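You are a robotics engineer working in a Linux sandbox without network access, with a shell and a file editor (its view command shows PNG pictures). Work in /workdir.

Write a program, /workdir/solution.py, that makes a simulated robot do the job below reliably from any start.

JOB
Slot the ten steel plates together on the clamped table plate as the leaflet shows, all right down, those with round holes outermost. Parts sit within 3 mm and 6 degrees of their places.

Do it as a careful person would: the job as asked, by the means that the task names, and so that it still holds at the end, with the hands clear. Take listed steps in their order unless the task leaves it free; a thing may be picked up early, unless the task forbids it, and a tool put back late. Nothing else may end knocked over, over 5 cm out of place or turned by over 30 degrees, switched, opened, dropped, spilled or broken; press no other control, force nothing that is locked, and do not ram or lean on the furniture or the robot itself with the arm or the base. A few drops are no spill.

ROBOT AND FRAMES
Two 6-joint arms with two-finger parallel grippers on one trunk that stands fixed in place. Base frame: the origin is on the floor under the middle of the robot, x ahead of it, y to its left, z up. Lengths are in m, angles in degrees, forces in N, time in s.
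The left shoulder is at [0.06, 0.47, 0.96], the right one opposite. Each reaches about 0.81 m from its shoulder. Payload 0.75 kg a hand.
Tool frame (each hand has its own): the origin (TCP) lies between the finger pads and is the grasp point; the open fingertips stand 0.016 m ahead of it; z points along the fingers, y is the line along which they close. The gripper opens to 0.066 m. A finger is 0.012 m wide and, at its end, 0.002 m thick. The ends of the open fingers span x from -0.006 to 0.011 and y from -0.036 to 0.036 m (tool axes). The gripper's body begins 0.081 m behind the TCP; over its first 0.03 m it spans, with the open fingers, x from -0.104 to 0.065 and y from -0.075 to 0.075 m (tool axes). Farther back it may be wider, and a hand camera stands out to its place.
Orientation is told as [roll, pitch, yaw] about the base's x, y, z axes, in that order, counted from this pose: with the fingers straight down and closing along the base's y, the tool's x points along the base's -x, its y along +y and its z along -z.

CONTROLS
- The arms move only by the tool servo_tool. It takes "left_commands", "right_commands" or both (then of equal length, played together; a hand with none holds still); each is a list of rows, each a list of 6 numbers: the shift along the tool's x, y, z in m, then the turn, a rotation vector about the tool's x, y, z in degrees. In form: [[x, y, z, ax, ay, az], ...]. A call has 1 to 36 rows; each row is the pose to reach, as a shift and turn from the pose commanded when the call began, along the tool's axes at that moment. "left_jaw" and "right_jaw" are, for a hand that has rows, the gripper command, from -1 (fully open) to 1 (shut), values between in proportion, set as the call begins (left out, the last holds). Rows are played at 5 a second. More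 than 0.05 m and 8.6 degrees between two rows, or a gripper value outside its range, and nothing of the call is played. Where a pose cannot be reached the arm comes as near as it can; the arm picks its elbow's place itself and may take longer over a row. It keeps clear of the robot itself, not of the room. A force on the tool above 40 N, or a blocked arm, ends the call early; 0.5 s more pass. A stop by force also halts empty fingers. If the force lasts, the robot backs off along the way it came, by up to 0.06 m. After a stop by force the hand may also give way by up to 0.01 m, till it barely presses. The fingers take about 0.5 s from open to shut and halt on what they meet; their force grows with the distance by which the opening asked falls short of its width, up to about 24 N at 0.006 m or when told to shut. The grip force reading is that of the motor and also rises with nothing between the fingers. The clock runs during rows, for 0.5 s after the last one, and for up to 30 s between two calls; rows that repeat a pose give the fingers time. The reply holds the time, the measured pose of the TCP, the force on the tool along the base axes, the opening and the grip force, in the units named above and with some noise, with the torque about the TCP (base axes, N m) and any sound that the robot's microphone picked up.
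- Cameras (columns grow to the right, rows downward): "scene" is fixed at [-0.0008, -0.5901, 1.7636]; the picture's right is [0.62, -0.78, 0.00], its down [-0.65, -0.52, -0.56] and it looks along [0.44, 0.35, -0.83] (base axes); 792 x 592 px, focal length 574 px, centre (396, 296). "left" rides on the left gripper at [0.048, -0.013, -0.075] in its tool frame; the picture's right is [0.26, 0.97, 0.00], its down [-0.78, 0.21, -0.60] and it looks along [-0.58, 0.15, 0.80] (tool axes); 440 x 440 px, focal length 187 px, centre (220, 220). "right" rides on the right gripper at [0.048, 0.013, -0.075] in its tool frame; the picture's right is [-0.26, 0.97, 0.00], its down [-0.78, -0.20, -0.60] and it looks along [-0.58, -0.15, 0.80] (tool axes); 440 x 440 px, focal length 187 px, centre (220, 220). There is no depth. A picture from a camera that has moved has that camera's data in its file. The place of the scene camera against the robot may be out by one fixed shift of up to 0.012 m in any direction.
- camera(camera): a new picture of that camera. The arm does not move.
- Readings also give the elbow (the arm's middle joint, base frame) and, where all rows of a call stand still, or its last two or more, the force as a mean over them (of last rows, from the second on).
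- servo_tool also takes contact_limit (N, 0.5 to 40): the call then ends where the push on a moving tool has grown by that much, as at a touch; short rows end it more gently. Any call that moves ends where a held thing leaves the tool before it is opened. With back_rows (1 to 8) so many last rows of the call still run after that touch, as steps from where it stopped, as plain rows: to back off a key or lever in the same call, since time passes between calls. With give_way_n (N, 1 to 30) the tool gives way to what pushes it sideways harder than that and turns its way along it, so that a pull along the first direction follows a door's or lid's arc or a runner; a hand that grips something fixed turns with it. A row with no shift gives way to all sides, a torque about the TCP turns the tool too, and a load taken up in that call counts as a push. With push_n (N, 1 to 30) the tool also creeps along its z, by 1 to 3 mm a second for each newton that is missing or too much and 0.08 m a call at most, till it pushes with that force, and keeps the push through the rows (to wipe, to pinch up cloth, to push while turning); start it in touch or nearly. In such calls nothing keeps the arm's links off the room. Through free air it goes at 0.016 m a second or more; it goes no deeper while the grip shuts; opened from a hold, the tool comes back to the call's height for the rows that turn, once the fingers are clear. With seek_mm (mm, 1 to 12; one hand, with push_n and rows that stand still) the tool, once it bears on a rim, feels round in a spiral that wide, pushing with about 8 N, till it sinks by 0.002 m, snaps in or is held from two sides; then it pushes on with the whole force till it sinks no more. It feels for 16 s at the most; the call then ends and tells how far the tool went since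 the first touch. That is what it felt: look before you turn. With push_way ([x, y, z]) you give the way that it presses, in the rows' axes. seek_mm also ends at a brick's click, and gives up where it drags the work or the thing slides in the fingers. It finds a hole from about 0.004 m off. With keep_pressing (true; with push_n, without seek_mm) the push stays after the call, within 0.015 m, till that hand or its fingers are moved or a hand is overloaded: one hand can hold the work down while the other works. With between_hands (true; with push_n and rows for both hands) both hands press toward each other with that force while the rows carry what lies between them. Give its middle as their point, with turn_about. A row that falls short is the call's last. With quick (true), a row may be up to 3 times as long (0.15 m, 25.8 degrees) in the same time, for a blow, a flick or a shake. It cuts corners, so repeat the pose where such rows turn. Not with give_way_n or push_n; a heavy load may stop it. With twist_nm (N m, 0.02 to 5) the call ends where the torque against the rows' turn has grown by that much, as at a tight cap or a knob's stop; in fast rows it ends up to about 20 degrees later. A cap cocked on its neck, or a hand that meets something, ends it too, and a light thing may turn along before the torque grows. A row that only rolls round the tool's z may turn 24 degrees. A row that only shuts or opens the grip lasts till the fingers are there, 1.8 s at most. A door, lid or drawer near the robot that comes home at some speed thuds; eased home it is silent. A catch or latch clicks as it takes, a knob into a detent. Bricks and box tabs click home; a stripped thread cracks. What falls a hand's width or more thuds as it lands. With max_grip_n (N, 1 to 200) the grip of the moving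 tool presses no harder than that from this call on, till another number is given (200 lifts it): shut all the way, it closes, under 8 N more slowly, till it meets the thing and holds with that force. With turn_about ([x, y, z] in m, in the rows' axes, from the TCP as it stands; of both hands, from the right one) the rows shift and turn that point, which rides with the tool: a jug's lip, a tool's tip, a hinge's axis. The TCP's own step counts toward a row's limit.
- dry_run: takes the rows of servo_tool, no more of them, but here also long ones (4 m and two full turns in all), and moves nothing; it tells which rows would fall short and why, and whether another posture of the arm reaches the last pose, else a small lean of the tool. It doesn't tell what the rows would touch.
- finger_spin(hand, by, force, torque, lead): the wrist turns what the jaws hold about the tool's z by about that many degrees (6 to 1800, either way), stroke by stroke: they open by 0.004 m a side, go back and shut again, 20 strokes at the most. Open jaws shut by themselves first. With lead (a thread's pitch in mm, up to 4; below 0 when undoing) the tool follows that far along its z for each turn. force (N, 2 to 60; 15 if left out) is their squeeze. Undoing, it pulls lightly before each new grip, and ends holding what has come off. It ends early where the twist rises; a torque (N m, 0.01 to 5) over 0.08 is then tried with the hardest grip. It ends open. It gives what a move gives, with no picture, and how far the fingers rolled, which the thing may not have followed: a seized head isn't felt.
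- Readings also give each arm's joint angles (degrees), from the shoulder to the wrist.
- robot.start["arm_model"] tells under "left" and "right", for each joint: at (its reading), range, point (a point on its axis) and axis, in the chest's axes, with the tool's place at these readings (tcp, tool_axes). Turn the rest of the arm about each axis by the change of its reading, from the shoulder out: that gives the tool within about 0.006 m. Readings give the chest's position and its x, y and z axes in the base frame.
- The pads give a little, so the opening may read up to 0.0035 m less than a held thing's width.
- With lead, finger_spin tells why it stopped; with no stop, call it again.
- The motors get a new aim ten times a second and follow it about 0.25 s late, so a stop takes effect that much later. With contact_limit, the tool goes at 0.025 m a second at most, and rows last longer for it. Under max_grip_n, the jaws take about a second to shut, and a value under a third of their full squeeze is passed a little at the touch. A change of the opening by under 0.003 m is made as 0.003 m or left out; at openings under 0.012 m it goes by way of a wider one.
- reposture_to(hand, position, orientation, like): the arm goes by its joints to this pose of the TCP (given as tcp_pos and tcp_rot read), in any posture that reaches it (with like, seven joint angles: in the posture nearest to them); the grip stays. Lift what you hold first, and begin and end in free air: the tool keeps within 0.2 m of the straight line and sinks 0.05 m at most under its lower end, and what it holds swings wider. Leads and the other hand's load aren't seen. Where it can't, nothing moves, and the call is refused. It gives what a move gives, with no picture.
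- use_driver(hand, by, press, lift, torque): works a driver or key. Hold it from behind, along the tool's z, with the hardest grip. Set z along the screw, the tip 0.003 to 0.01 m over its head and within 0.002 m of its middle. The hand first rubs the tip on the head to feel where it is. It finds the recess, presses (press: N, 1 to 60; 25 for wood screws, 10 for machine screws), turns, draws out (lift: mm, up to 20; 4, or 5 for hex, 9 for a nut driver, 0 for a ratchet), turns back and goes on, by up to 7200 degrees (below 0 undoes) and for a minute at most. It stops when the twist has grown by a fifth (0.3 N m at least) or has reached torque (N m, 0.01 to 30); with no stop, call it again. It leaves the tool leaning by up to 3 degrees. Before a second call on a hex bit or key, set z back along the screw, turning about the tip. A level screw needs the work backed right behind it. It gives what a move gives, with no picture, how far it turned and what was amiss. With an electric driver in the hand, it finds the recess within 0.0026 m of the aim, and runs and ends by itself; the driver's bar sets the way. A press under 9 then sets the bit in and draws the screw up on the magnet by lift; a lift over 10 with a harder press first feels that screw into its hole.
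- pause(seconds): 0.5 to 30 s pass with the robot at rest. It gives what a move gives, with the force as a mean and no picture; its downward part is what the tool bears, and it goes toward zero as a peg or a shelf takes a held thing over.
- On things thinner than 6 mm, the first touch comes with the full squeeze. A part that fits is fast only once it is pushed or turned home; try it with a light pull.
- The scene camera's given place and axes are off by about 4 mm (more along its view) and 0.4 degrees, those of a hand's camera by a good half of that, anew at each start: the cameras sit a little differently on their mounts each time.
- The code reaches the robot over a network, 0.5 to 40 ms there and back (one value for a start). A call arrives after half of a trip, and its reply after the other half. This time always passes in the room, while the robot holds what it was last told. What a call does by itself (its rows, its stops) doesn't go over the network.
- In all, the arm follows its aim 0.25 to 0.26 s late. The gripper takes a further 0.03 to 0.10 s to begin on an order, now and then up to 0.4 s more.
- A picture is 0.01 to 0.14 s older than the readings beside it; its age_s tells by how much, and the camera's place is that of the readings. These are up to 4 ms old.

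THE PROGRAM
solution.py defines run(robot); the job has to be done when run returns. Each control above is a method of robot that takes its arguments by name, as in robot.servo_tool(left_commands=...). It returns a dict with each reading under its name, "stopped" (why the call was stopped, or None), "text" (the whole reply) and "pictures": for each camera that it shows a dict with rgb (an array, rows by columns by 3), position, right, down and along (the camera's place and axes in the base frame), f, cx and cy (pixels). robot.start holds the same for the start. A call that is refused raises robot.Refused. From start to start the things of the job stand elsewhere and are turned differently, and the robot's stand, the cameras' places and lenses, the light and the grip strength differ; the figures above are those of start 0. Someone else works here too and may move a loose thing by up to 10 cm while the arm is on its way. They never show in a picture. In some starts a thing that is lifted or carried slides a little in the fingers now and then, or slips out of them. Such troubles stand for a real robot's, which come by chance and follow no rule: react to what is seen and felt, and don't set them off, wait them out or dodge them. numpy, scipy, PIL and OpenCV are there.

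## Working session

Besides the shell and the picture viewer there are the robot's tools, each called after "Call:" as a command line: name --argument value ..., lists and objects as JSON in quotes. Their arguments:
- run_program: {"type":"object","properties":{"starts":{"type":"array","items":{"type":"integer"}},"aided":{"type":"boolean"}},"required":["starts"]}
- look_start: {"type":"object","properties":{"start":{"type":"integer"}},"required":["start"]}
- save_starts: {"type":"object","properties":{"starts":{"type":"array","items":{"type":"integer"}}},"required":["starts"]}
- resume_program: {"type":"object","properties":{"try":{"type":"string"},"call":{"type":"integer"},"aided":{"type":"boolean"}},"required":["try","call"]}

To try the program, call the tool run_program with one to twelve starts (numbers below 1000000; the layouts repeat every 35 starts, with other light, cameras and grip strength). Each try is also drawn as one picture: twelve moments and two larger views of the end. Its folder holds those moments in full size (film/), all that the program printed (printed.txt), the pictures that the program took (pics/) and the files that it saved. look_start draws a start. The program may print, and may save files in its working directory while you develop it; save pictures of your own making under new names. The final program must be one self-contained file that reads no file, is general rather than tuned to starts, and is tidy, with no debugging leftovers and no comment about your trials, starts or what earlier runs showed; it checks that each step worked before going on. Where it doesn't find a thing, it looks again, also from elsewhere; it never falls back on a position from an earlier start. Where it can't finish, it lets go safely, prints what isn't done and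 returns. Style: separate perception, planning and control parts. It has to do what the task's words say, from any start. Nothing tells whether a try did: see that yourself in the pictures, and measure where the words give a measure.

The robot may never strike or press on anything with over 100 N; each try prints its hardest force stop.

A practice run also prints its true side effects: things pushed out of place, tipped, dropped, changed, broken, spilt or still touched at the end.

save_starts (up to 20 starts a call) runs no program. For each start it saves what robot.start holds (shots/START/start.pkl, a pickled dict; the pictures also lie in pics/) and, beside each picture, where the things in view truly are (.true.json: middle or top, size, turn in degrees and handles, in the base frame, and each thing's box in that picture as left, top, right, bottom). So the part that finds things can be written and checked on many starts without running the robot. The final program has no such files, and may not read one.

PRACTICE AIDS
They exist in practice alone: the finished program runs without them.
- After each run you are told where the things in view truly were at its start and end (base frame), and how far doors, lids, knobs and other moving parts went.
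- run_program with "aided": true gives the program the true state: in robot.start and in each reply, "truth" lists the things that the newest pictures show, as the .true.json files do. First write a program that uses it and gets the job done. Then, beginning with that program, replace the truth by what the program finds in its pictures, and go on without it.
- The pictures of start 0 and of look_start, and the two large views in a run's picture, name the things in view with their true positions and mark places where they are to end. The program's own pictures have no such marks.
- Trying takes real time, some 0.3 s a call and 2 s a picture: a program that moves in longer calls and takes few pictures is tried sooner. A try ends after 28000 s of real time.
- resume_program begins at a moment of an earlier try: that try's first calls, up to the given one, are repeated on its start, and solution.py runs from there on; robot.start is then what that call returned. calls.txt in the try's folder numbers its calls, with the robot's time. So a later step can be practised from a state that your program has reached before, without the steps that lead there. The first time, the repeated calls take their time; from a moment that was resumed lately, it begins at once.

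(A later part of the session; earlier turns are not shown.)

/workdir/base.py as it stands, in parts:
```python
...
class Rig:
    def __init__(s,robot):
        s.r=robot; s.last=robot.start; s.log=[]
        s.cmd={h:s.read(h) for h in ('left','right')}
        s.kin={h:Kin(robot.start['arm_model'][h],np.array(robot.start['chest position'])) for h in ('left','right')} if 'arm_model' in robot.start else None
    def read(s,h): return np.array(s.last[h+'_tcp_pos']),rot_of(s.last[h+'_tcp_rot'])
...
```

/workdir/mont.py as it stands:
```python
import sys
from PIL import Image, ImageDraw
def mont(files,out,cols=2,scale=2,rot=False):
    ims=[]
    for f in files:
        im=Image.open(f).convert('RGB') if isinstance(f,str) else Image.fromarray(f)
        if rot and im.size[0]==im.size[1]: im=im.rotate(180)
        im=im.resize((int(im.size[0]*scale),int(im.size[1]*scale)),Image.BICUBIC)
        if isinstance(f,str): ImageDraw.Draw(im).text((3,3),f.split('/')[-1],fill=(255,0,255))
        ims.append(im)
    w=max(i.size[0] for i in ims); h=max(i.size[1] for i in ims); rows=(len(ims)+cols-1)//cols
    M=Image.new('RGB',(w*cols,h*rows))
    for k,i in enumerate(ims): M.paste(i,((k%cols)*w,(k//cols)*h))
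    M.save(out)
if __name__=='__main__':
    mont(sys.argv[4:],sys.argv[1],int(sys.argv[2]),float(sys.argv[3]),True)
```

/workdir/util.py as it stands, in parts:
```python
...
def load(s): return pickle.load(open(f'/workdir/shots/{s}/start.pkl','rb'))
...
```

View /workdir/v/a.png

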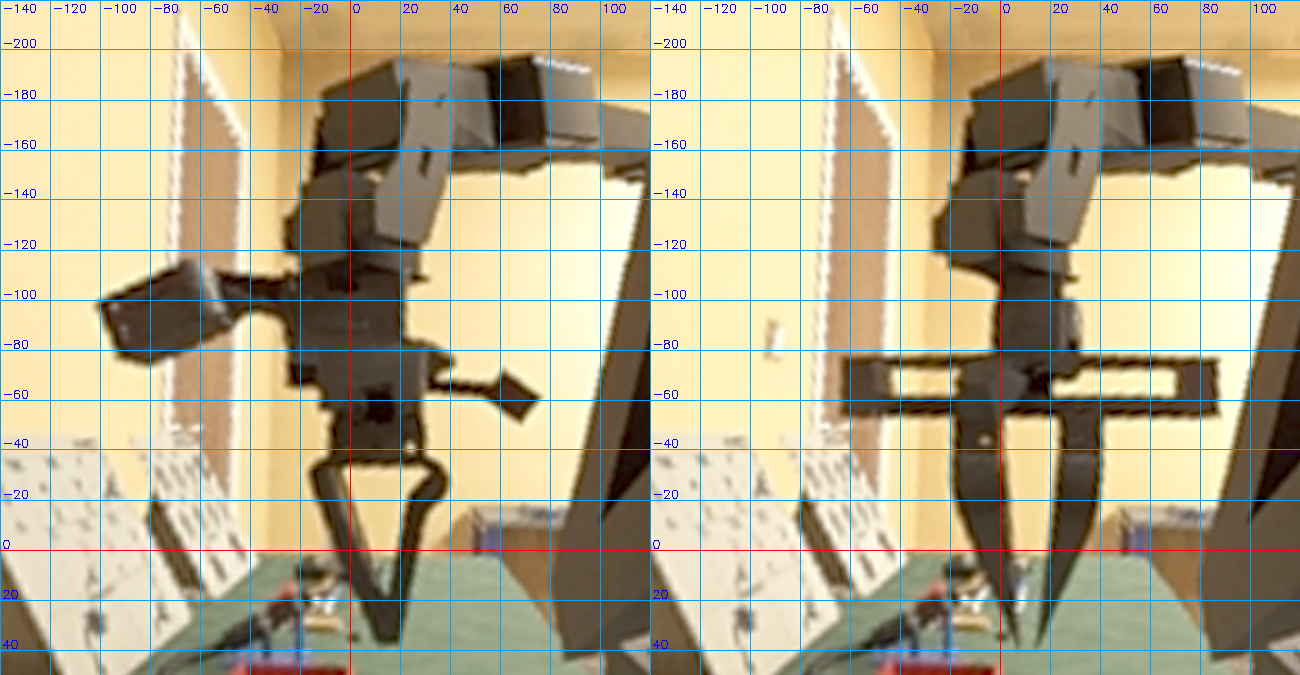

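```bash
cd /workdir; mkdir -p src; cat > src/a_head.py <<'E'
"""Slot ten steel plates together on the clamped table plate."""
import cv2
import numpy as np
from scipy.spatial.transform import Rotation

# ======================================================================================
# Geometry: poses are 4 x 4 matrices, small changes are (shift in m, turn in rad)
# ======================================================================================
DEG = np.pi / 180


def pose(position=(0, 0, 0), axes=None):
    out = np.eye(4)
    out[:3, 3] = position
    if axes is not None:
        out[:3, :3] = axes
    return out


def shift(x=0.0, y=0.0, z=0.0):
    return pose((x, y, z))


def turn(axis, degrees):
    return pose(axes=Rotation.from_euler(axis, degrees, degrees=True).as_matrix())


def inverse(a):
    return pose(-a[:3, :3].T @ a[:3, 3], a[:3, :3].T)


def apply(a, points):
    return np.asarray(points, float) @ a[:3, :3].T + a[:3, 3]


def change(d):
    return pose(d[:3], Rotation.from_rotvec(d[3:]).as_matrix())


def difference(a, b):
    """The change that leads from pose a to pose b, along the axes of a."""
    d = inverse(a) @ b
    return np.r_[d[:3, 3], Rotation.from_matrix(d[:3, :3]).as_rotvec()]


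def spread(mm, degrees):
    """A covariance from standard deviations of shift and turn."""
    return np.diag(np.r_[np.ones(3) * mm * 1e-3, np.ones(3) * degrees * DEG] ** 2)


def box(x, y, z):
    return np.array([(a, b, c) for a in x for b in y for c in z], float)


# ======================================================================================
# The parts. A plate's frame: x along it, y through it, z up from the edge that it rests on
# ======================================================================================
THICK, HEIGHT, PITCH = 0.004, 0.050, 0.050
TAB_DEPTH, TAB_WIDTH, TAB_AT = 0.006, 0.030, 0.050
SLOT_WIDTH, CHAMFER, HOLE_RADIUS = 0.0045, 0.002, 0.008
LONG, SHORT = 0.270, 0.170
TABLE_SIZE = (0.176, 0.276, 0.006)
LONG_SEATS = (np.arange(4) - 1.5) * PITCH
SHORT_SEATS = (np.arange(6) - 2.5) * PITCH
CLAMPS = [(0.097 * a, 0.100 * b) for a in (-1, 1) for b in (-1, 1)]


def circle(x, y, radius):
    angles = np.linspace(0, -2 * np.pi, 24, endpoint=False)
    return np.c_[x + radius * np.cos(angles), y + radius * np.sin(angles)]


def rectangle(x, y, width, height):
    return np.array([(-1, -1), (1, -1), (1, 1), (-1, 1)]) * (width / 2, height / 2) + (x, y)


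class Shape:
    """A flat part: loops (the material on their left) drawn out to a thickness."""
    CELL = 0.00025

    def __init__(self, loops, faces, frame):
        self.faces, self.frame = faces, frame
        self.low, self.high = loops[0].min(0), loops[0].max(0)
        self.solid = np.zeros(np.ceil((self.high - self.low) / self.CELL).astype(int)[::-1] + 1, np.uint8)
        cv2.fillPoly(self.solid, [np.round((c - self.low) / self.CELL).astype(np.int32) for c in loops], 1)
        self.solid = cv2.erode(self.solid, np.ones((3, 3), np.uint8), borderValue=0).astype(bool)
        edges = []
        for number, loop in enumerate(loops):
            runs = np.roll(loop, -1, 0) - loop
            lengths = np.linalg.norm(runs, axis=1)
            runs = runs / lengths[:, None]
            walls = np.c_[runs[:, 1], -runs[:, 0], np.zeros(len(runs))]
            for face, side in zip(faces, (-1, 1)):
                for start, run, length, wall in zip(loop, runs, lengths, walls):
                    count = int(np.ceil(length / 0.001))
                    for along in (np.arange(count) + 0.5) * length / count:
                        edges.append(np.r_[start + run * along, face, run, 0, 0, 0, side, wall, length / count, number])
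            for k, corner in enumerate(loop):
                if runs[k - 1, 0] * runs[k, 1] - runs[k - 1, 1] * runs[k, 0] > 0.5:
                    for depth in np.linspace(*faces, 5)[1:-1]:
                        edges.append(np.r_[corner, depth, 0, 0, 1, walls[k - 1], walls[k], 0.0013, number])
        edges = np.array(edges)
        axes = frame[:3, :3].T
        self.points = apply(frame, edges[:, :3])
        self.tangents, self.normals, self.walls = (edges[:, k:k + 3] @ axes for k in (3, 6, 9))
        self.lengths, self.loop = edges[:, 12], edges[:, 13].astype(int)

    def hides(self, eye, points):
        """Which points (own frame) lie behind the part as seen from the eye."""
        back = inverse(self.frame)
        eye, points = apply(back, eye), apply(back, points)
        rays = eye - points
        rays[np.abs(rays) < 1e-9] = 1e-9
        low = (np.r_[self.low, self.faces[0] + 0.0002] - points) / rays
        high = (np.r_[self.high, self.faces[1] - 0.0002] - points) / rays
        enter = np.maximum(np.minimum(low, high).max(1), 0)
        leave = np.minimum(np.maximum(low, high).min(1), 1)
        hidden = leave > enter
        steps = enter[hidden, None] + (leave - enter)[hidden, None] * np.linspace(0.02, 0.98, 7)
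        cells = (points[hidden, None, :2] + rays[hidden, None, :2] * steps[..., None] - self.low) / self.CELL
        cells = np.clip(np.round(cells).astype(int), 0, np.array(self.solid.shape[::-1]) - 1)
        hidden[hidden] = self.solid[cells[..., 1], cells[..., 0]].any(1)
        return hidden


def plate_shape(length, holed):
    def slot(x, edge, way):
        half, inward = SLOT_WIDTH / 2, edge + way * CHAMFER
        side = [(half + CHAMFER, edge), (half, inward), (half, HEIGHT / 2)]
        return [(x - way * a, b) for a, b in side] + [(x + way * a, b) for a, b in side[::-1]]

    def tab(x):
        half = TAB_WIDTH / 2
        side = [(half, 0), (half, CHAMFER - TAB_DEPTH), (half - CHAMFER, -TAB_DEPTH)]
        return [(x - a, b) for a, b in side] + [(x + a, b) for a, b in side[::-1]]

    if length == LONG:
        seats = SHORT_SEATS
        bottom = tab(-TAB_AT) + tab(TAB_AT)
        top = [p for x in seats[::-1] for p in slot(x, HEIGHT, -1)]
    else:
        seats = LONG_SEATS
        bottom, top = [p for x in seats for p in slot(x, 0, 1)], []
    end = length / 2
    outline = np.array([(-end, 0)] + bottom + [(end, 0), (end, HEIGHT)] + top + [(-end, HEIGHT)])
    holes = [circle(x + PITCH / 2, HEIGHT / 2, HOLE_RADIUS) for x in seats[:-1]] if holed else []
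    return Shape([outline] + holes, (-THICK / 2, THICK / 2), turn('x', 90))


def table_shape():
    holes = [circle(x + PITCH / 2, y + PITCH / 2, HOLE_RADIUS) for x in LONG_SEATS[:-1] for y in SHORT_SEATS[:-1]]
    slots = [rectangle(x, y, SLOT_WIDTH, TAB_WIDTH + 0.0005)[::-1] for x in LONG_SEATS for y in (-TAB_AT, TAB_AT)]
    return Shape([rectangle(0, 0, *TABLE_SIZE[:2])] + holes + slots, (-TABLE_SIZE[2], 0), np.eye(4))


PLATE_SHAPES = {(length, holed): plate_shape(length, holed) for length in (LONG, SHORT) for holed in (False, True)}
TABLE_SHAPE = table_shape()

# The gripper in its tool frame, as convex pieces. A finger: z, its span in x, its span outward.
FINGER = np.vstack([box(x, d, (z,)) for z, x, d in (
    (0.017, (-0.005, 0.006), (0.000, 0.003)), (-0.022, (-0.018, 0.019), (0.003, 0.018)),
    (-0.046, (-0.028, 0.029), (0.005, 0.026)), (-0.058, (-0.028, 0.024), (0.006, 0.026)),
    (-0.080, (-0.020, 0.018), (0.007, 0.026)))])
GRIPPER_BODY = [box((-0.022, 0.022), (-0.075, 0.075), (-0.102, -0.078)),
                box((-0.038, 0.030), (-0.030, 0.030), (-0.200, -0.080)),
                box((-0.110, -0.030), (-0.023, 0.023), (-0.140, -0.095)),
                box((0.020, 0.066), (-0.024, 0.024), (-0.096, -0.072))]


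def fingers(width):
    return [(FINGER + (0, width / 2, 0)) * (1, side, 1) for side in (-1, 1)]

E
cat > src/b_track.py <<'E'

# ======================================================================================
# Perception: the parts' edges are fitted to the pictures
# ======================================================================================
class Frame:
    """A pose in a parent frame (or the room), with what is known of it before a fit."""

    def __init__(self, local, parent=None, shape=None):
        self.local, self.parent, self.shape = local, parent, shape
        self.expected, self.covariance = local, None

    def expect(self, local, covariance):
        self.local, self.expected, self.covariance = local, local, covariance

    def chain(self):
        return [self] + (self.parent.chain() if self.parent else [])

    @property
    def world(self):
        return self.parent.world @ self.local if self.parent else self.local


def camera_pose(picture):
    axes = np.array([picture['right'], picture['down'], picture['along']]).T
    return pose(picture['position'], Rotation.from_matrix(axes).as_matrix())


class View:
    """A picture, the frame of its camera and the pixels that the robot hides."""
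    BINS = 12

    def __init__(self, picture, frame):
        self.frame, self.rgb = frame, np.ascontiguousarray(picture['rgb'])
        self.focal, self.centre = picture['f'], np.array([picture['cx'], picture['cy']]) - 0.5
        self.size = np.array(self.rgb.shape[1::-1])
        self.image = cv2.GaussianBlur(np.sqrt(self.rgb.astype(np.float32) / 255 + 0.02), (0, 0), 0.7)
        self.slope = [cv2.Sobel(self.image, cv2.CV_32F, 1 - k, k, ksize=3, scale=0.125) for k in (0, 1)]
        strength = np.sqrt((self.slope[0] ** 2 + self.slope[1] ** 2).sum(2))
        self.noise = max(float(np.percentile(strength, 35)), 0.003)
        self.hidden = np.zeros(self.rgb.shape[:2], np.uint8)
        self.maps = {}

    def pixels(self, local):
        return local[..., :2] / np.maximum(local[..., 2:], 1e-3) * self.focal + self.centre

    def project(self, points):
        return self.pixels(apply(inverse(self.frame.world), points))

    def hide(self, corners, margin):
        """Leave out the pixels of a convex solid, given by its corners in the room."""
        near = 0.004
        local = apply(inverse(self.frame.world), corners)
        front, back = local[local[:, 2] > near], local[local[:, 2] <= near]
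        if len(front):
            cuts = [a + (b - a) * (a[2] - near) / (a[2] - b[2]) for a in front for b in back]
            hull = cv2.convexHull(np.round(self.pixels(np.array(list(front) + cuts))).astype(np.int32))
            cv2.fillConvexPoly(self.hidden, hull, 1)
            cv2.polylines(self.hidden, [hull], True, 1, 2 * margin + 1)

    def clear(self, pixels):
        inside = ((pixels > 3) & (pixels < self.size - 4)).all(-1)
        cells = np.clip(np.round(pixels).astype(int), 0, self.size - 1)
        return inside & (self.hidden[cells[..., 1], cells[..., 0]] == 0)

    @staticmethod
    def sample(image, pixels):
        flat = pixels.reshape(len(pixels), -1, 2).astype(np.float32)
        values = cv2.remap(image, flat[..., 0], flat[..., 1], cv2.INTER_LINEAR, borderMode=cv2.BORDER_REPLICATE)
        return values.reshape(pixels.shape[:-1] + image.shape[2:])

    def saturate(self, strength):
        return strength ** 2 / (strength ** 2 + (3 * self.noise) ** 2)

    def edge_maps(self, blur):
        """For each direction, how much an edge across it stands out near each pixel."""
        if not self.maps:
            maps = []
            for angle in np.arange(self.BINS) * np.pi / self.BINS:
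                c, s = np.float32(np.cos(angle)), np.float32(np.sin(angle))
                across = np.linalg.norm(self.slope[0] * c + self.slope[1] * s, axis=2)
                along = np.linalg.norm(self.slope[1] * c - self.slope[0] * s, axis=2)
                maps.append(self.saturate(np.maximum(across - 1.5 * along, 0)) * (self.hidden == 0))
            self.maps[0] = maps
        if blur not in self.maps:
            grow = np.ones((2 * (blur // 2) + 1,) * 2, np.uint8)
            grown = [cv2.dilate(cv2.GaussianBlur(m, (0, 0), 0.8), grow) for m in self.maps[0]]
            maps = np.array([cv2.GaussianBlur(m, (0, 0), 0.5 * blur) - 0.7 * cv2.GaussianBlur(m, (0, 0), 3 + 2 * blur)
                             for m in grown])
            maps[:, [0, -1]] = maps[:, :, [0, -1]] = 0
            self.maps[blur] = maps
        return self.maps[blur]

    def find_edges(self, pixels, normals, reach):
        """Distance along each normal to the likeliest edge within reach, and its weight."""
        steps = np.arange(-reach - 1, reach + 1.01, 0.5)
        tangents = normals[:, ::-1] * (-1, 1)
        spots = (pixels[:, None, None] + normals[:, None, None] * steps[:, None, None]
                 + tangents[:, None, None] * np.array([-1.2, 0, 1.2])[:, None])
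        gx, gy = (self.sample(g, spots).mean(2) for g in self.slope)
        nx, ny = normals[:, 0, None, None], normals[:, 1, None, None]
        across, along = np.linalg.norm(gx * nx + gy * ny, axis=2), np.linalg.norm(gy * nx - gx * ny, axis=2)
        before, middle, after = across[:, :-2], across[:, 1:-1], across[:, 2:]
        strength = np.maximum(middle - along[:, 1:-1], 0) * ((middle > before) & (middle >= after))
        best = np.argmax(np.sqrt(strength) * np.exp(-(steps[1:-1] / reach) ** 2), axis=1)
        before, middle, after, strength = (a[np.arange(len(best)), best] for a in (before, middle, after, strength))
        peak = np.clip(0.25 * (after - before) / np.maximum(2 * middle - before - after, 1e-9), -0.25, 0.25)
        return steps[1:-1][best] + peak, self.saturate(strength)


class Outline:
    """Samples on those edges of a part that a view should show."""

    def __init__(self, view, part, solids, spacing=2.5):
        self.view, self.part = view, part
        shape, place, eye = part.shape, part.world, view.frame.world[:3, 3]
        rays = apply(inverse(place), eye) - shape.points
        keep = np.flatnonzero(np.maximum((rays * shape.normals).sum(1), (rays * shape.walls).sum(1)) > 0)
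        points = apply(place, shape.points[keep])
        ahead = apply(inverse(view.frame.world), points)[:, 2] > 0.02
        keep = keep[ahead & view.clear(view.project(points))]
        ends = [view.project(apply(place, shape.points[keep] + k * shape.tangents[keep] * shape.lengths[keep, None]))
                for k in (0, 1)]
        run = np.cumsum(np.linalg.norm(ends[1] - ends[0], axis=1)) // spacing
        keep = keep[np.diff(run, prepend=0) > 0]
        for solid in solids:
            back = inverse(solid.world)
            keep = keep[~solid.shape.hides(apply(back, eye), apply(back @ place, shape.points[keep]))]
        self.index, self.points, self.tangents = keep, shape.points[keep], shape.tangents[keep]

    def __len__(self):
        return len(self.index)

    def drawn(self):
        """The samples in camera axes, their pixels and the edge normals there."""
        place = inverse(self.view.frame.world) @ self.part.world
        local = apply(place, self.points)
        pixels = self.view.pixels(local)
        run = self.view.pixels(local + self.tangents @ place[:3, :3].T * 1e-4) - pixels
        return local, pixels, run[:, ::-1] * (-1, 1) / np.maximum(np.linalg.norm(run, axis=1, keepdims=True), 1e-12)

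    def motion(self, free):
        """How the samples' pixels move with a change of each free frame: samples x 2 x (6 per frame)."""
        local = self.drawn()[0]
        camera = self.view.frame.world
        lens = np.zeros((len(self), 2, 3))
        lens[:, 0, 0] = lens[:, 1, 1] = 1
        lens[:, :, 2] = -local[:, :2] / local[:, 2:]
        lens *= (self.view.focal / local[:, 2])[:, None, None]
        blocks = []
        for frame in free:
            sign = (frame in self.part.chain()) - (frame in self.view.frame.chain())
            relative = inverse(frame.world) @ camera
            by_shift = sign * lens @ relative[:3, :3].T
            blocks += [by_shift, np.cross(apply(relative, local)[:, None], by_shift)]
        return np.concatenate(blocks, axis=2)

    def support(self):
        """For each sample, how well the picture shows an edge right there (0 to 1)."""
        if not len(self):
            return np.zeros(0)
        _, pixels, normals = self.drawn()
        distance, weight = self.view.find_edges(pixels, normals, 1.5)
        return weight * np.exp(-(distance / 0.9) ** 2)


class Fit:
    """Moves the free frames until the parts' edges lie on the edges in the views."""
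    PIXEL_ERROR = 1.5

    def __init__(self, views, parts, free, solids):
        self.views, self.parts, self.free, self.solids = views, parts, free, solids
        self.covariance = None

    def outlines(self, spacing=2.5):
        found = [Outline(view, part, self.solids, spacing) for view in self.views for part in self.parts]
        return [outline for outline in found if len(outline)]

    def state(self):
        return [frame.local for frame in self.free]

    def restore(self, state):
        for frame, local in zip(self.free, state):
            frame.local = local

    def move(self, step):
        for frame, d in zip(self.free, step.reshape(-1, 6)):
            frame.local = frame.local @ change(d)

    def prior(self):
        """The free frames' offsets from what was expected, and the weight of that expectation."""
        weight = np.zeros((6 * len(self.free),) * 2)
        for k, frame in enumerate(self.free):
            weight[6 * k:6 * k + 6, 6 * k:6 * k + 6] = np.linalg.inv(frame.covariance)
        return np.concatenate([difference(frame.expected, frame.local) for frame in self.free]), weight

    def refine(self, reaches=(4, 3, 2, 2, 1.5, 1.5)):
        outlines = []
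        for count, reach in enumerate(reaches):
            if count % 3 == 0:
                outlines = self.outlines()
            offset, prior = self.prior()
            rows, distances, weights = [np.zeros((0, len(offset)))], [[]], [[]]
            for outline in outlines:
                _, pixels, normals = outline.drawn()
                distance, weight = outline.view.find_edges(pixels, normals, reach)
                rows.append(np.einsum('ni,nij->nj', normals, outline.motion(self.free)))
                distances.append(distance)
                weights.append(weight / self.PIXEL_ERROR ** 2)
            rows, distances, weights = np.vstack(rows), np.concatenate(distances), np.concatenate(weights)
            step = np.zeros(len(offset))
            for _ in range(4):
                robust = weights / (1 + ((distances - rows @ step) / (0.45 * reach)) ** 2) ** 2
                normal = rows.T @ (rows * robust[:, None]) + prior
                step = np.linalg.solve(normal, rows.T @ (robust * distances) - prior @ offset)
            self.move(step)
            self.covariance = np.linalg.inv(normal)

    def score(self):
        offset, prior = self.prior()
        return sum((o.support() - 0.25).sum() for o in self.outlines()) - 1.5 * offset @ prior @ offset

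    def search(self, tries=3):
        """Look for the poses all over their expected spread, then refine the best few."""
        start, rng = self.state(), np.random.default_rng(0)
        outlines = self.outlines(6.0)
        candidates = [np.zeros(6 * len(self.free))]
        if outlines:
            candidates += self.coarse_steps(outlines, rng, tries)
        results = []
        for step in candidates:
            self.restore(start)
            self.move(step)
            self.refine((3, 2, 2, 1.5))
            results.append((self.score(), len(results), self.state()))
        self.restore(max(results)[2])
        self.refine((2, 1.5, 1.5))

    def coarse_steps(self, outlines, rng, count):
        offset, prior = self.prior()
        root = np.linalg.cholesky(np.linalg.inv(prior))
        drawn = []
        for outline in outlines:
            _, pixels, normals = outline.drawn()
            bins = np.round(np.arctan2(normals[:, 1], normals[:, 0]) * View.BINS / np.pi).astype(int) % View.BINS
            drawn.append((outline.view, pixels.astype(np.float32), bins, outline.motion(self.free)))
        moves = np.vstack([motion.reshape(-1, len(offset)) for *_, motion in drawn])
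        seen = moves.T @ moves * 2 / len(moves)

        def scores(steps, blur):
            total = -0.25 * np.einsum('ki,ij,kj->k', steps + offset, prior, steps + offset)
            for view, pixels, bins, motion in drawn:
                moved = (steps @ motion.reshape(-1, len(offset)).T).astype(np.float32).reshape(len(steps), -1, 2)
                cells = np.clip(moved + pixels + 0.5, 0, view.size - 1).astype(np.int32)
                total += view.edge_maps(blur)[bins, cells[..., 1], cells[..., 0]].sum(1)
            return total

        def distinct(steps, values, apart, limit):
            steps, chosen = steps[np.argsort(-values)], []
            while len(steps) and len(chosen) < limit:
                chosen.append(steps[0])
                gaps = steps - steps[0]
                steps = steps[np.einsum('ki,ij,kj->k', gaps, seen, gaps) > apart ** 2]
            return np.array(chosen)

        steps = rng.standard_normal((2500, len(offset))) @ root.T * 1.2 - offset
        for blur, keep in ((8, 60), (6, 50), (4, 40), (4, 30), (2, 20), (2, 12)):
            best = distinct(steps, scores(steps, blur), 0.5 * blur, keep)
            scatter = np.linalg.cholesky(np.linalg.inv(prior + seen * 6 / blur ** 2))
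            steps = np.repeat(best, 900 // keep, axis=0)
            steps = np.vstack([best, steps + rng.standard_normal(steps.shape) @ scatter.T * 0.8])
        return list(distinct(steps, scores(steps, 2), 2.0, count))

E
cat > dbg.py <<'E'
def draw_fit(view, parts, solids, scale=2, lift=0.7):
    im=cv2.resize((255*(view.rgb/255.)**lift).astype(np.uint8),None,fx=scale,fy=scale,interpolation=cv2.INTER_CUBIC)
    cs,_=cv2.findContours(cv2.resize(view.hidden,None,fx=scale,fy=scale,interpolation=0),cv2.RETR_LIST,cv2.CHAIN_APPROX_SIMPLE)
    cv2.drawContours(im,cs,-1,(0,150,255),1)
    for p in parts:
        o=Outline(view,p,solids)
        if not len(o): continue
        px=o.drawn()[1]; s=o.support()
        for (u,v),w in zip((px+0.5)*scale,s):
            u=int(u);v=int(v); im[v:v+1+(scale>2),u:u+1+(scale>2)]=(0,255,0) if w>0.35 else (255,0,0)
    return im
E
cat > t1.py <<'E'
import pickle,time
for f in ('src/a_head.py','src/b_track.py','dbg.py'): exec(open(f).read())
from mont import mont
from base import rot_of
np.set_printoptions(suppress=True,linewidth=200,precision=2)
log=pickle.load(open('runs/004_start2/log.pkl','rb'))
MOUNT={h:camera_pose(dict(position=[0.048,-0.013*s,-0.075],right=[0.256*s,0.9667,0],down=[-0.775,0.205*s,-0.598],along=[-0.578,0.153*s,0.802])) for h,s in (('left',1),('right',-1))}
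table=Frame(pose((0.58,0,0.76)),shape=TABLE_SHAPE)
plates=[Frame(pose((x,0.31,0.748))@turn('z',90),shape=PLATE_SHAPES[LONG,h]) for x,h in zip((0.502,0.554,0.606,0.658),(0,1,1,0))]
plates+=[Frame(pose((0.58,-0.185-0.046*k,0.748)),shape=PLATE_SHAPES[SHORT,k in (2,4)]) for k in range(6)]
parts=[table]+plates; ims=[]
for t,c,r in log:
    p=r['pictures'][c]; t0=time.time()
    if c=='scene':
        hand=Frame(camera_pose(p)); hand.expect(hand.local,spread(8,0.4)); v=View(p,hand)
    else:
        hand=Frame(camera_pose(p)@inverse(MOUNT[c])); hand.expect(hand.local,spread(10,2.5)); v=View(p,Frame(MOUNT[c],hand))
        for f in fingers(0.066): v.hide(apply(hand.world,f),3)
    fit=Fit([v],parts,[hand],parts); fit.search()
    d=hand.local[:3,3]-hand.expected[:3,3]; w=Rotation.from_matrix(hand.local[:3,:3]@hand.expected[:3,:3].T).as_rotvec(degrees=True)
    s=np.concatenate([o.support() for o in fit.outlines()])
    print(c,hand.expected[:3,3],d*1000,w,len(s),s.mean().round(2),'noise %.4f'%v.noise,'sd',np.sqrt(np.diag(fit.covariance))*np.r_[[1000]*3,[57]*3],'%.1fs'%(time.time()-t0))
    ims.append(draw_fit(v,parts,parts))
mont([ims[k] for k in (1,3,8,11)],'v/a.png',2,1,True)
E
python3 t1.py
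```

```text
left [0.4  0.31 0.92] [ 2.45  0.88 -0.93] [-1.25 -0.01  0.88] 977 0.61 noise 0.0069 sd [0.58 1.07 1.05 0.26 0.23 0.13] 0.8s
left [0.44 0.31 0.83] [ 1.54  1.58 -0.1 ] [-1.47  0.04  0.89] 898 0.59 noise 0.0054 sd [0.23 0.32 0.28 0.15 0.12 0.09] 0.7s
left [0.44 0.25 0.8 ] [0.47 2.21 0.32] [-1.23  0.65  0.8 ] 786 0.58 noise 0.0055 sd [0.32 0.32 0.51 0.15 0.12 0.1 ] 0.7s
left [0.52 0.06 0.86] [ 2.56 -2.09  6.88] [-2.96  0.51  1.35] 1316 0.38 noise 0.0079 sd [0.39 0.32 0.36 0.16 0.18 0.06] 0.8s
left [0.53 0.04 0.82] [ 3.33 -6.2   7.31] [-1.38  0.5   0.65] 1148 0.68 noise 0.0086 sd [0.17 0.21 0.12 0.1  0.11 0.04] 0.7s
left [0.6  0.08 0.9 ] [ 3.73 -4.54  8.55] [-1.52  0.45  0.51] 854 0.49 noise 0.0063 sd [0.64 0.52 0.36 0.15 0.25 0.07] 0.7s
scene [0.28 0.13 1.79] [0.74 2.94 4.2 ] [-0.04  0.09  0.06] 3514 0.49 noise 0.0045 sd [1.96 2.59 0.42 0.14 0.1  0.03] 1.7s
right [ 0.45 -0.2   0.95] [-2.06  0.95  2.46] [ 3.55  1.93 -0.34] 932 0.55 noise 0.0041 sd [1.71 0.72 1.32 0.17 0.56 0.09] 0.7s
right [ 0.54 -0.13  0.9 ] [ 0.01 -0.72  7.09] [4.17 1.45 0.99] 1561 0.48 noise 0.0051 sd [0.33 0.64 0.38 0.22 0.09 0.07] 0.8s
right [ 0.54 -0.13  0.86] [-0.26 -1.66 -0.26] [3.18 1.82 1.07] 1346 0.44 noise 0.0046 sd [0.21 0.4  0.34 0.18 0.09 0.08] 0.8s
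right [ 0.52 -0.32  0.92] [-0.76  1.49  2.91] [ 3.56  1.17 -0.39] 1181 0.66 noise 0.0040 sd [0.82 0.39 0.3  0.13 0.29 0.07] 0.8s
right [ 0.59 -0.48  0.86] [ 0.83 -4.93  5.37] [ 3.8  -1.15 -0.67] 1170 0.55 noise 0.0046 sd [0.27 0.46 0.51 0.17 0.09 0.09] 0.8s
right [ 0.6  -0.46  0.83] [ 1.85 -5.11  5.91] [ 3.79 -1.12 -0.94] 1096 0.54 noise 0.0046 sd [0.2  0.32 0.32 0.15 0.07 0.09] 0.8s
scene [0.28 0.13 1.79] [1.37 2.84 4.52] [-0.04  0.12  0.06] 3512 0.51 noise 0.0045 sd [1.8  2.54 0.42 0.13 0.09 0.03] 1.7s
```

View /workdir/v/a.png

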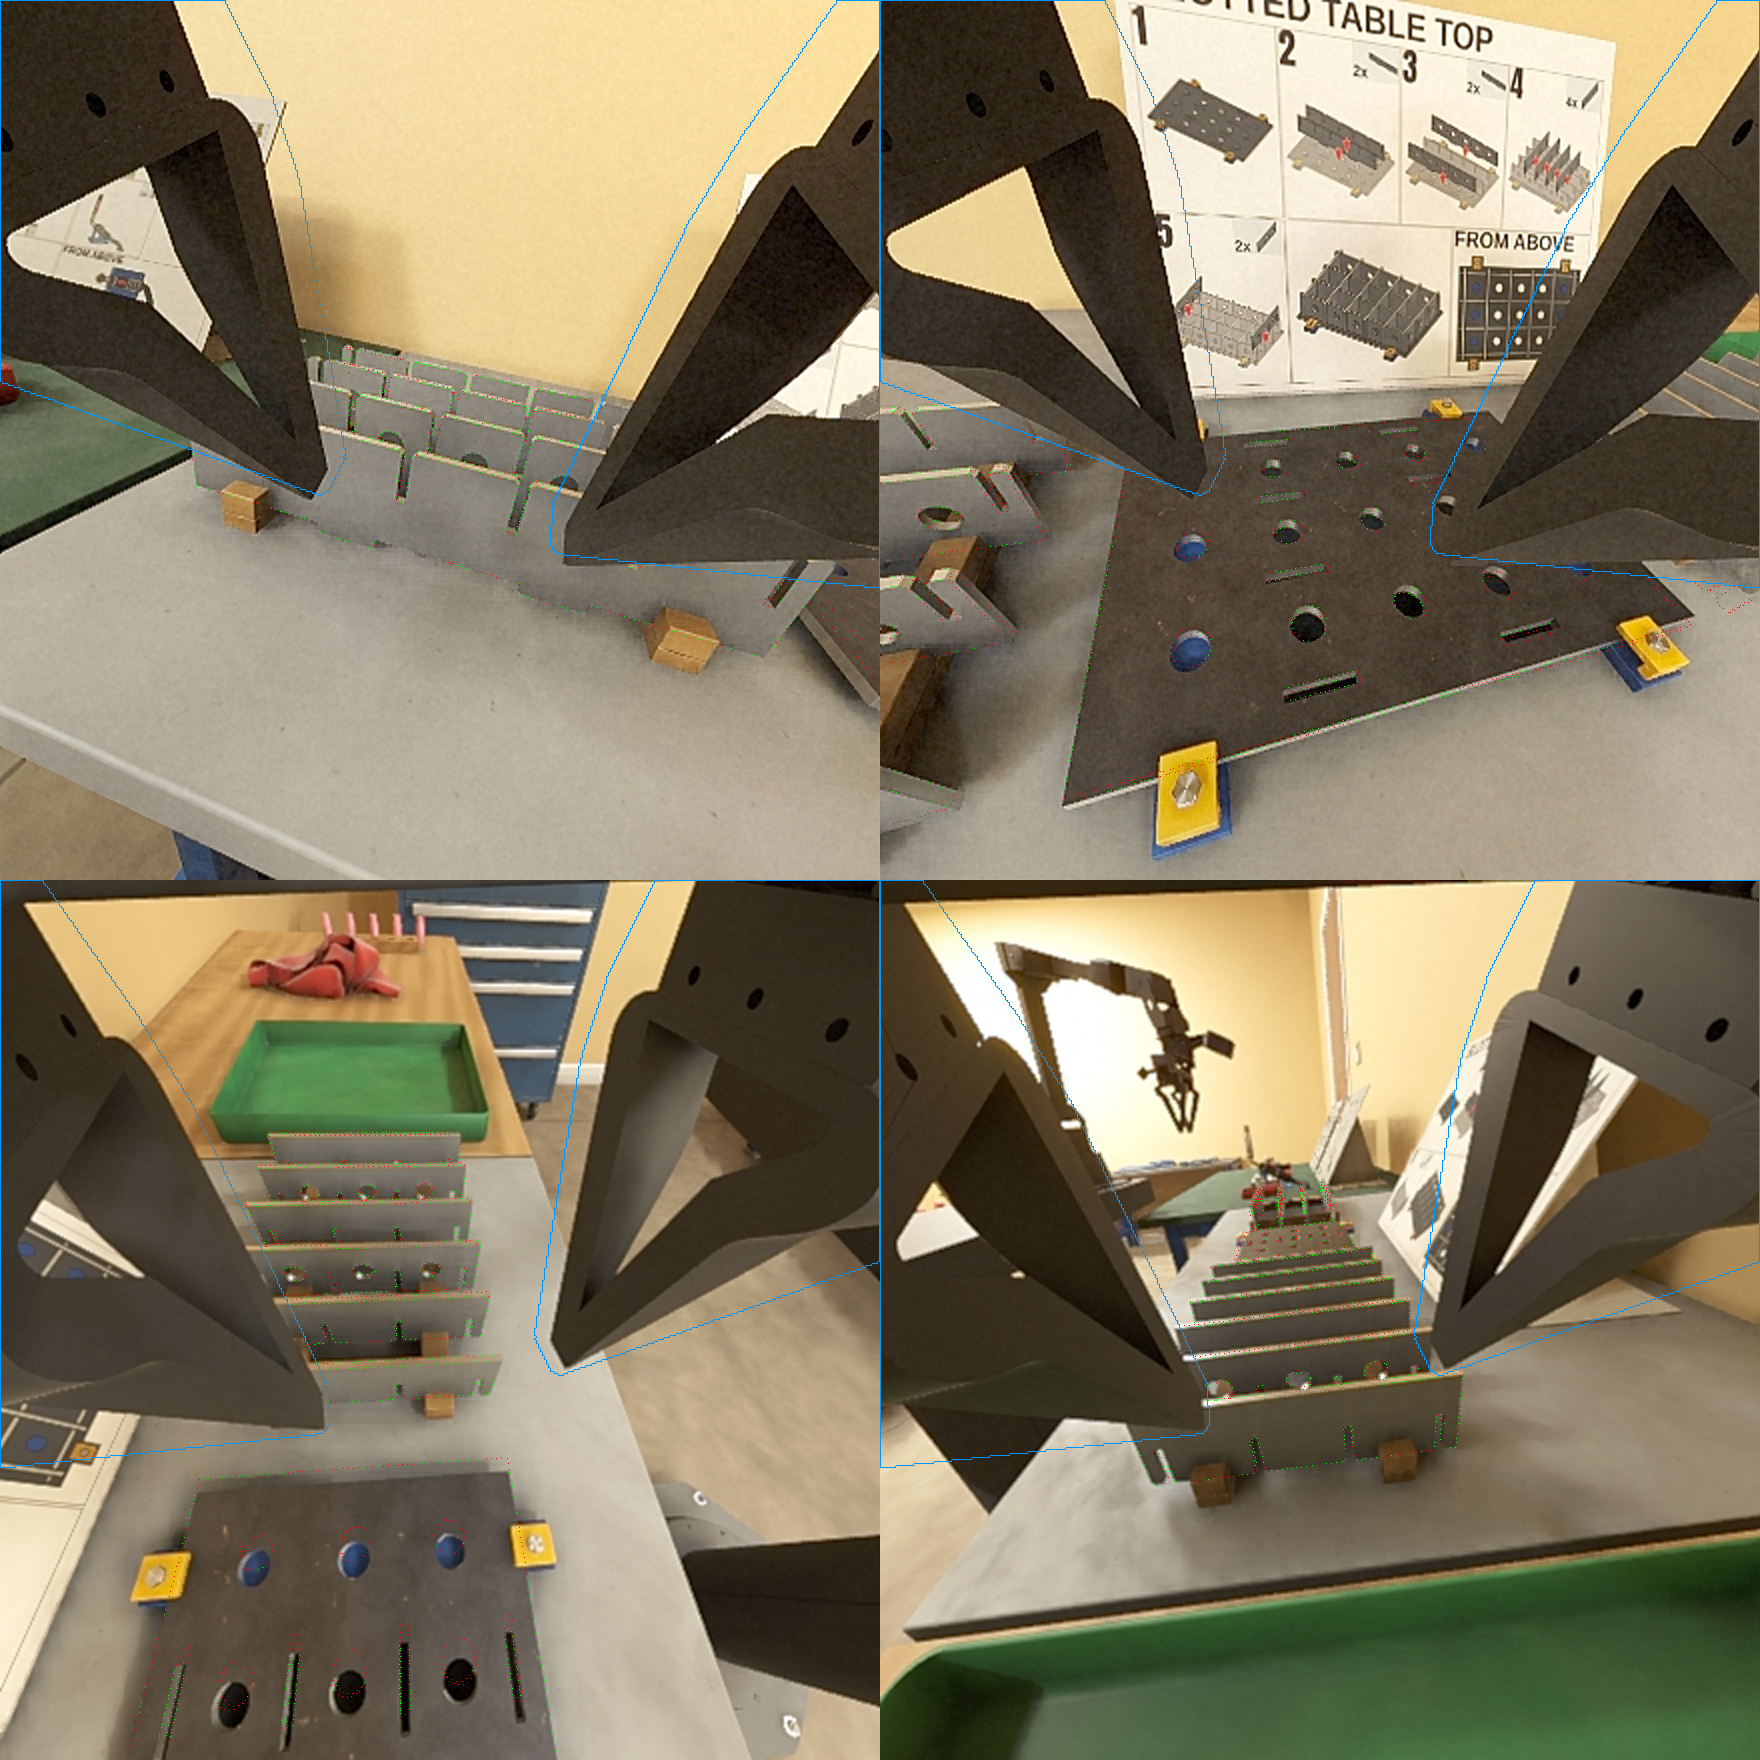

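```bash
cd /workdir; cat > t2.py <<'E'
src=open('t1.py').read().replace('0.58,0,0.76','0.58,0,0.754')
exec(src.split('for t,c,r in log')[0])
views=[];hands=[]
for t,c,r in log:
    p=r['pictures'][c]
    if c=='scene': continue
    hand=Frame(camera_pose(p)@inverse(MOUNT[c])); hand.expect(hand.local,spread(10,2.5)); v=View(p,Frame(MOUNT[c],hand))
    for f in fingers(0.066): v.hide(apply(hand.world,f),5)
    Fit([v],parts,[hand],parts).search(); views.append(v); hands.append(hand)
table.expect(table.local,spread(5,1))
fit=Fit(views,parts,hands+[table],parts); fit.refine((3,2,2,1.5,1.5,1.5,1.5,1.5,1.5)); print(table.local[:3,3]*1000,Rotation.from_matrix(table.local[:3,:3]).as_rotvec(degrees=True))
for v,hand in zip(views,hands):
    d=hand.local[:3,3]-hand.expected[:3,3]; w=Rotation.from_matrix(hand.local[:3,:3]@hand.expected[:3,:3].T).as_rotvec(degrees=True)
    print(hand.expected[:3,3],d*1000,w)
def face(v,part,y,xr,zr,res=0.0002):
    X,Z=np.meshgrid(np.arange(*xr,res),np.arange(zr[1],zr[0],-res)); P=apply(part.world,np.stack([X,X*0+y,Z],-1))
    im=v.sample(v.rgb,v.project(P)).astype(np.float32); lo,hi=np.percentile(im,[1,99]); im=np.clip((im-lo)/(hi-lo)*255,0,255).astype(np.uint8).copy()
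    q=part.shape.points; q=q[np.abs(q[:,1]-y)<1e-4]
    for a,_,b in q:
        u,w=int((a-xr[0])/res),int((zr[1]-b)/res)
        if 0<=u<im.shape[1] and 0<=w<im.shape[0]: im[w,u]=(255,0,0)
    return im
ims=[face(views[1],plates[0],0.002,(-0.145,0.145),(-0.012,0.056)),face(views[2],plates[0],0.002,(-0.145,0.145),(-0.012,0.056)),face(views[5],plates[3],0.002,(-0.145,0.145),(-0.012,0.056)),face(views[11],plates[9],-0.002,(-0.145,0.145),(-0.012,0.056)),face(views[8],plates[4],0.002,(-0.145,0.145),(-0.012,0.056))]
mont(ims,'v/a.png',1,1)
E
python3 t2.py
```

```text
[579.78  -0.06 754.43] [0.16 0.16 0.17]
[0.4  0.31 0.92] [ 2.53  1.   -1.11] [-1.31 -0.03  0.89]
[0.44 0.31 0.83] [ 1.53  1.29 -0.17] [-1.2   0.03  0.93]
[0.44 0.25 0.8 ] [0.72 2.2  0.37] [-1.41  0.63  0.88]
[0.52 0.06 0.86] [ 2.88 -6.12  1.28] [-1.34  0.55  0.82]
[0.53 0.04 0.82] [ 3.21 -6.55  1.96] [-1.25  0.66  0.82]
[0.6  0.08 0.9 ] [ 3.84 -4.92  3.13] [-1.37  0.64  0.64]
[ 0.45 -0.2   0.95] [-4.61  2.12 -0.56] [ 3.03  1.22 -0.19]
[ 0.54 -0.13  0.9 ] [-0.96 -7.4   1.45] [4.15 1.19 1.05]
[ 0.54 -0.13  0.86] [ 1.18 -0.01  2.09] [3.48 2.04 0.87]
[ 0.52 -0.32  0.92] [-0.55  1.68  2.98] [ 3.48  1.32 -0.34]
[ 0.59 -0.48  0.86] [ 0.93 -4.98  5.24] [ 3.85 -1.12 -0.64]
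[ 0.6  -0.46  0.83] [ 3.71 -4.67  5.62] [ 3.84 -0.69 -0.05]
```

View /workdir/v/a.png

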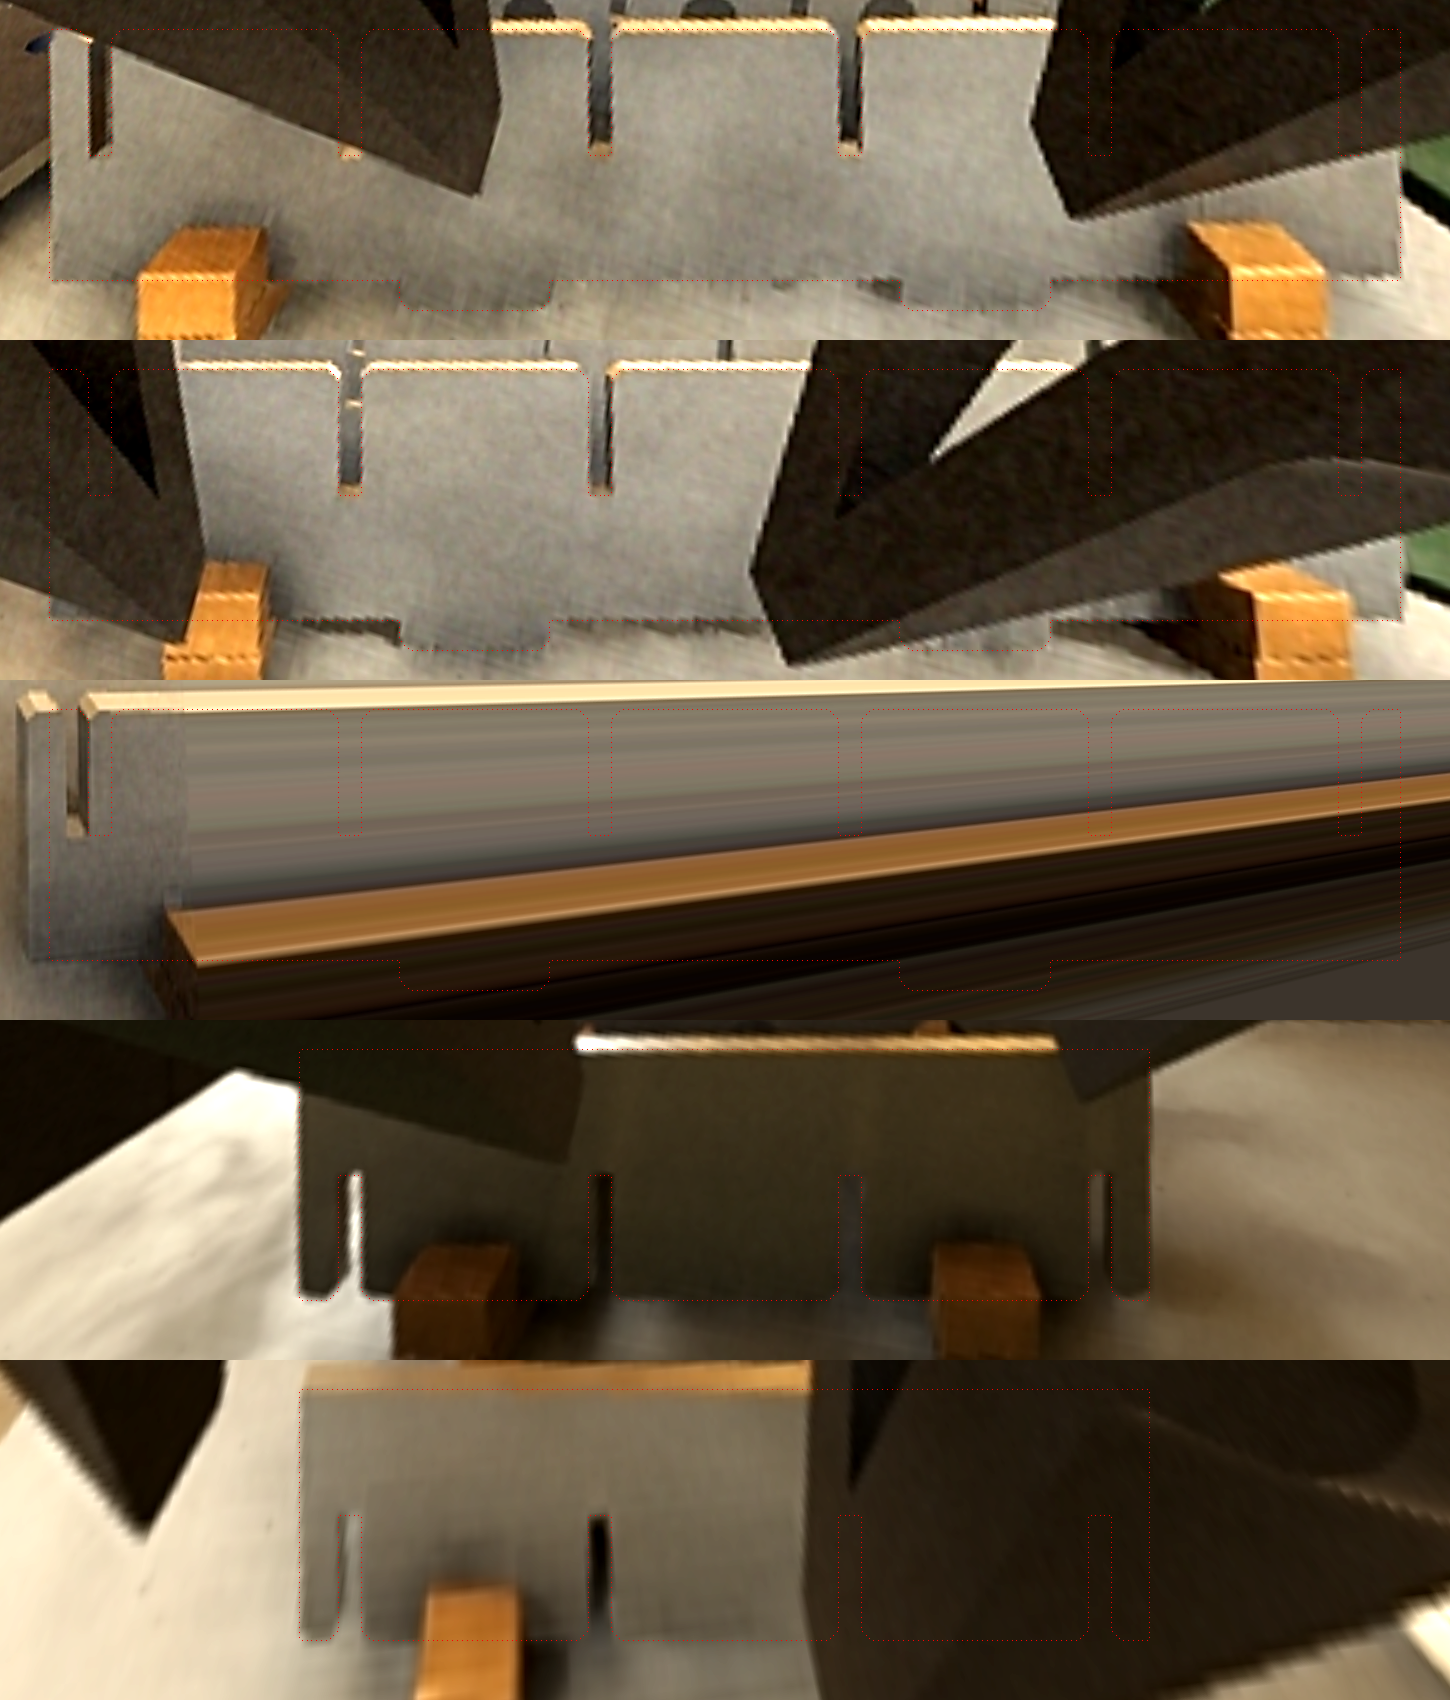

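```bash
cd /workdir; cat >> t2.py <<'E'
mont([draw_fit(views[k],parts,parts,3)[:700] for k in (5,)]+[draw_fit(views[k],parts,parts,3)[:700] for k in (8,)],'v/a.png',1,1)
E
python3 t2.py >/dev/null
```

```text
(no output)
```

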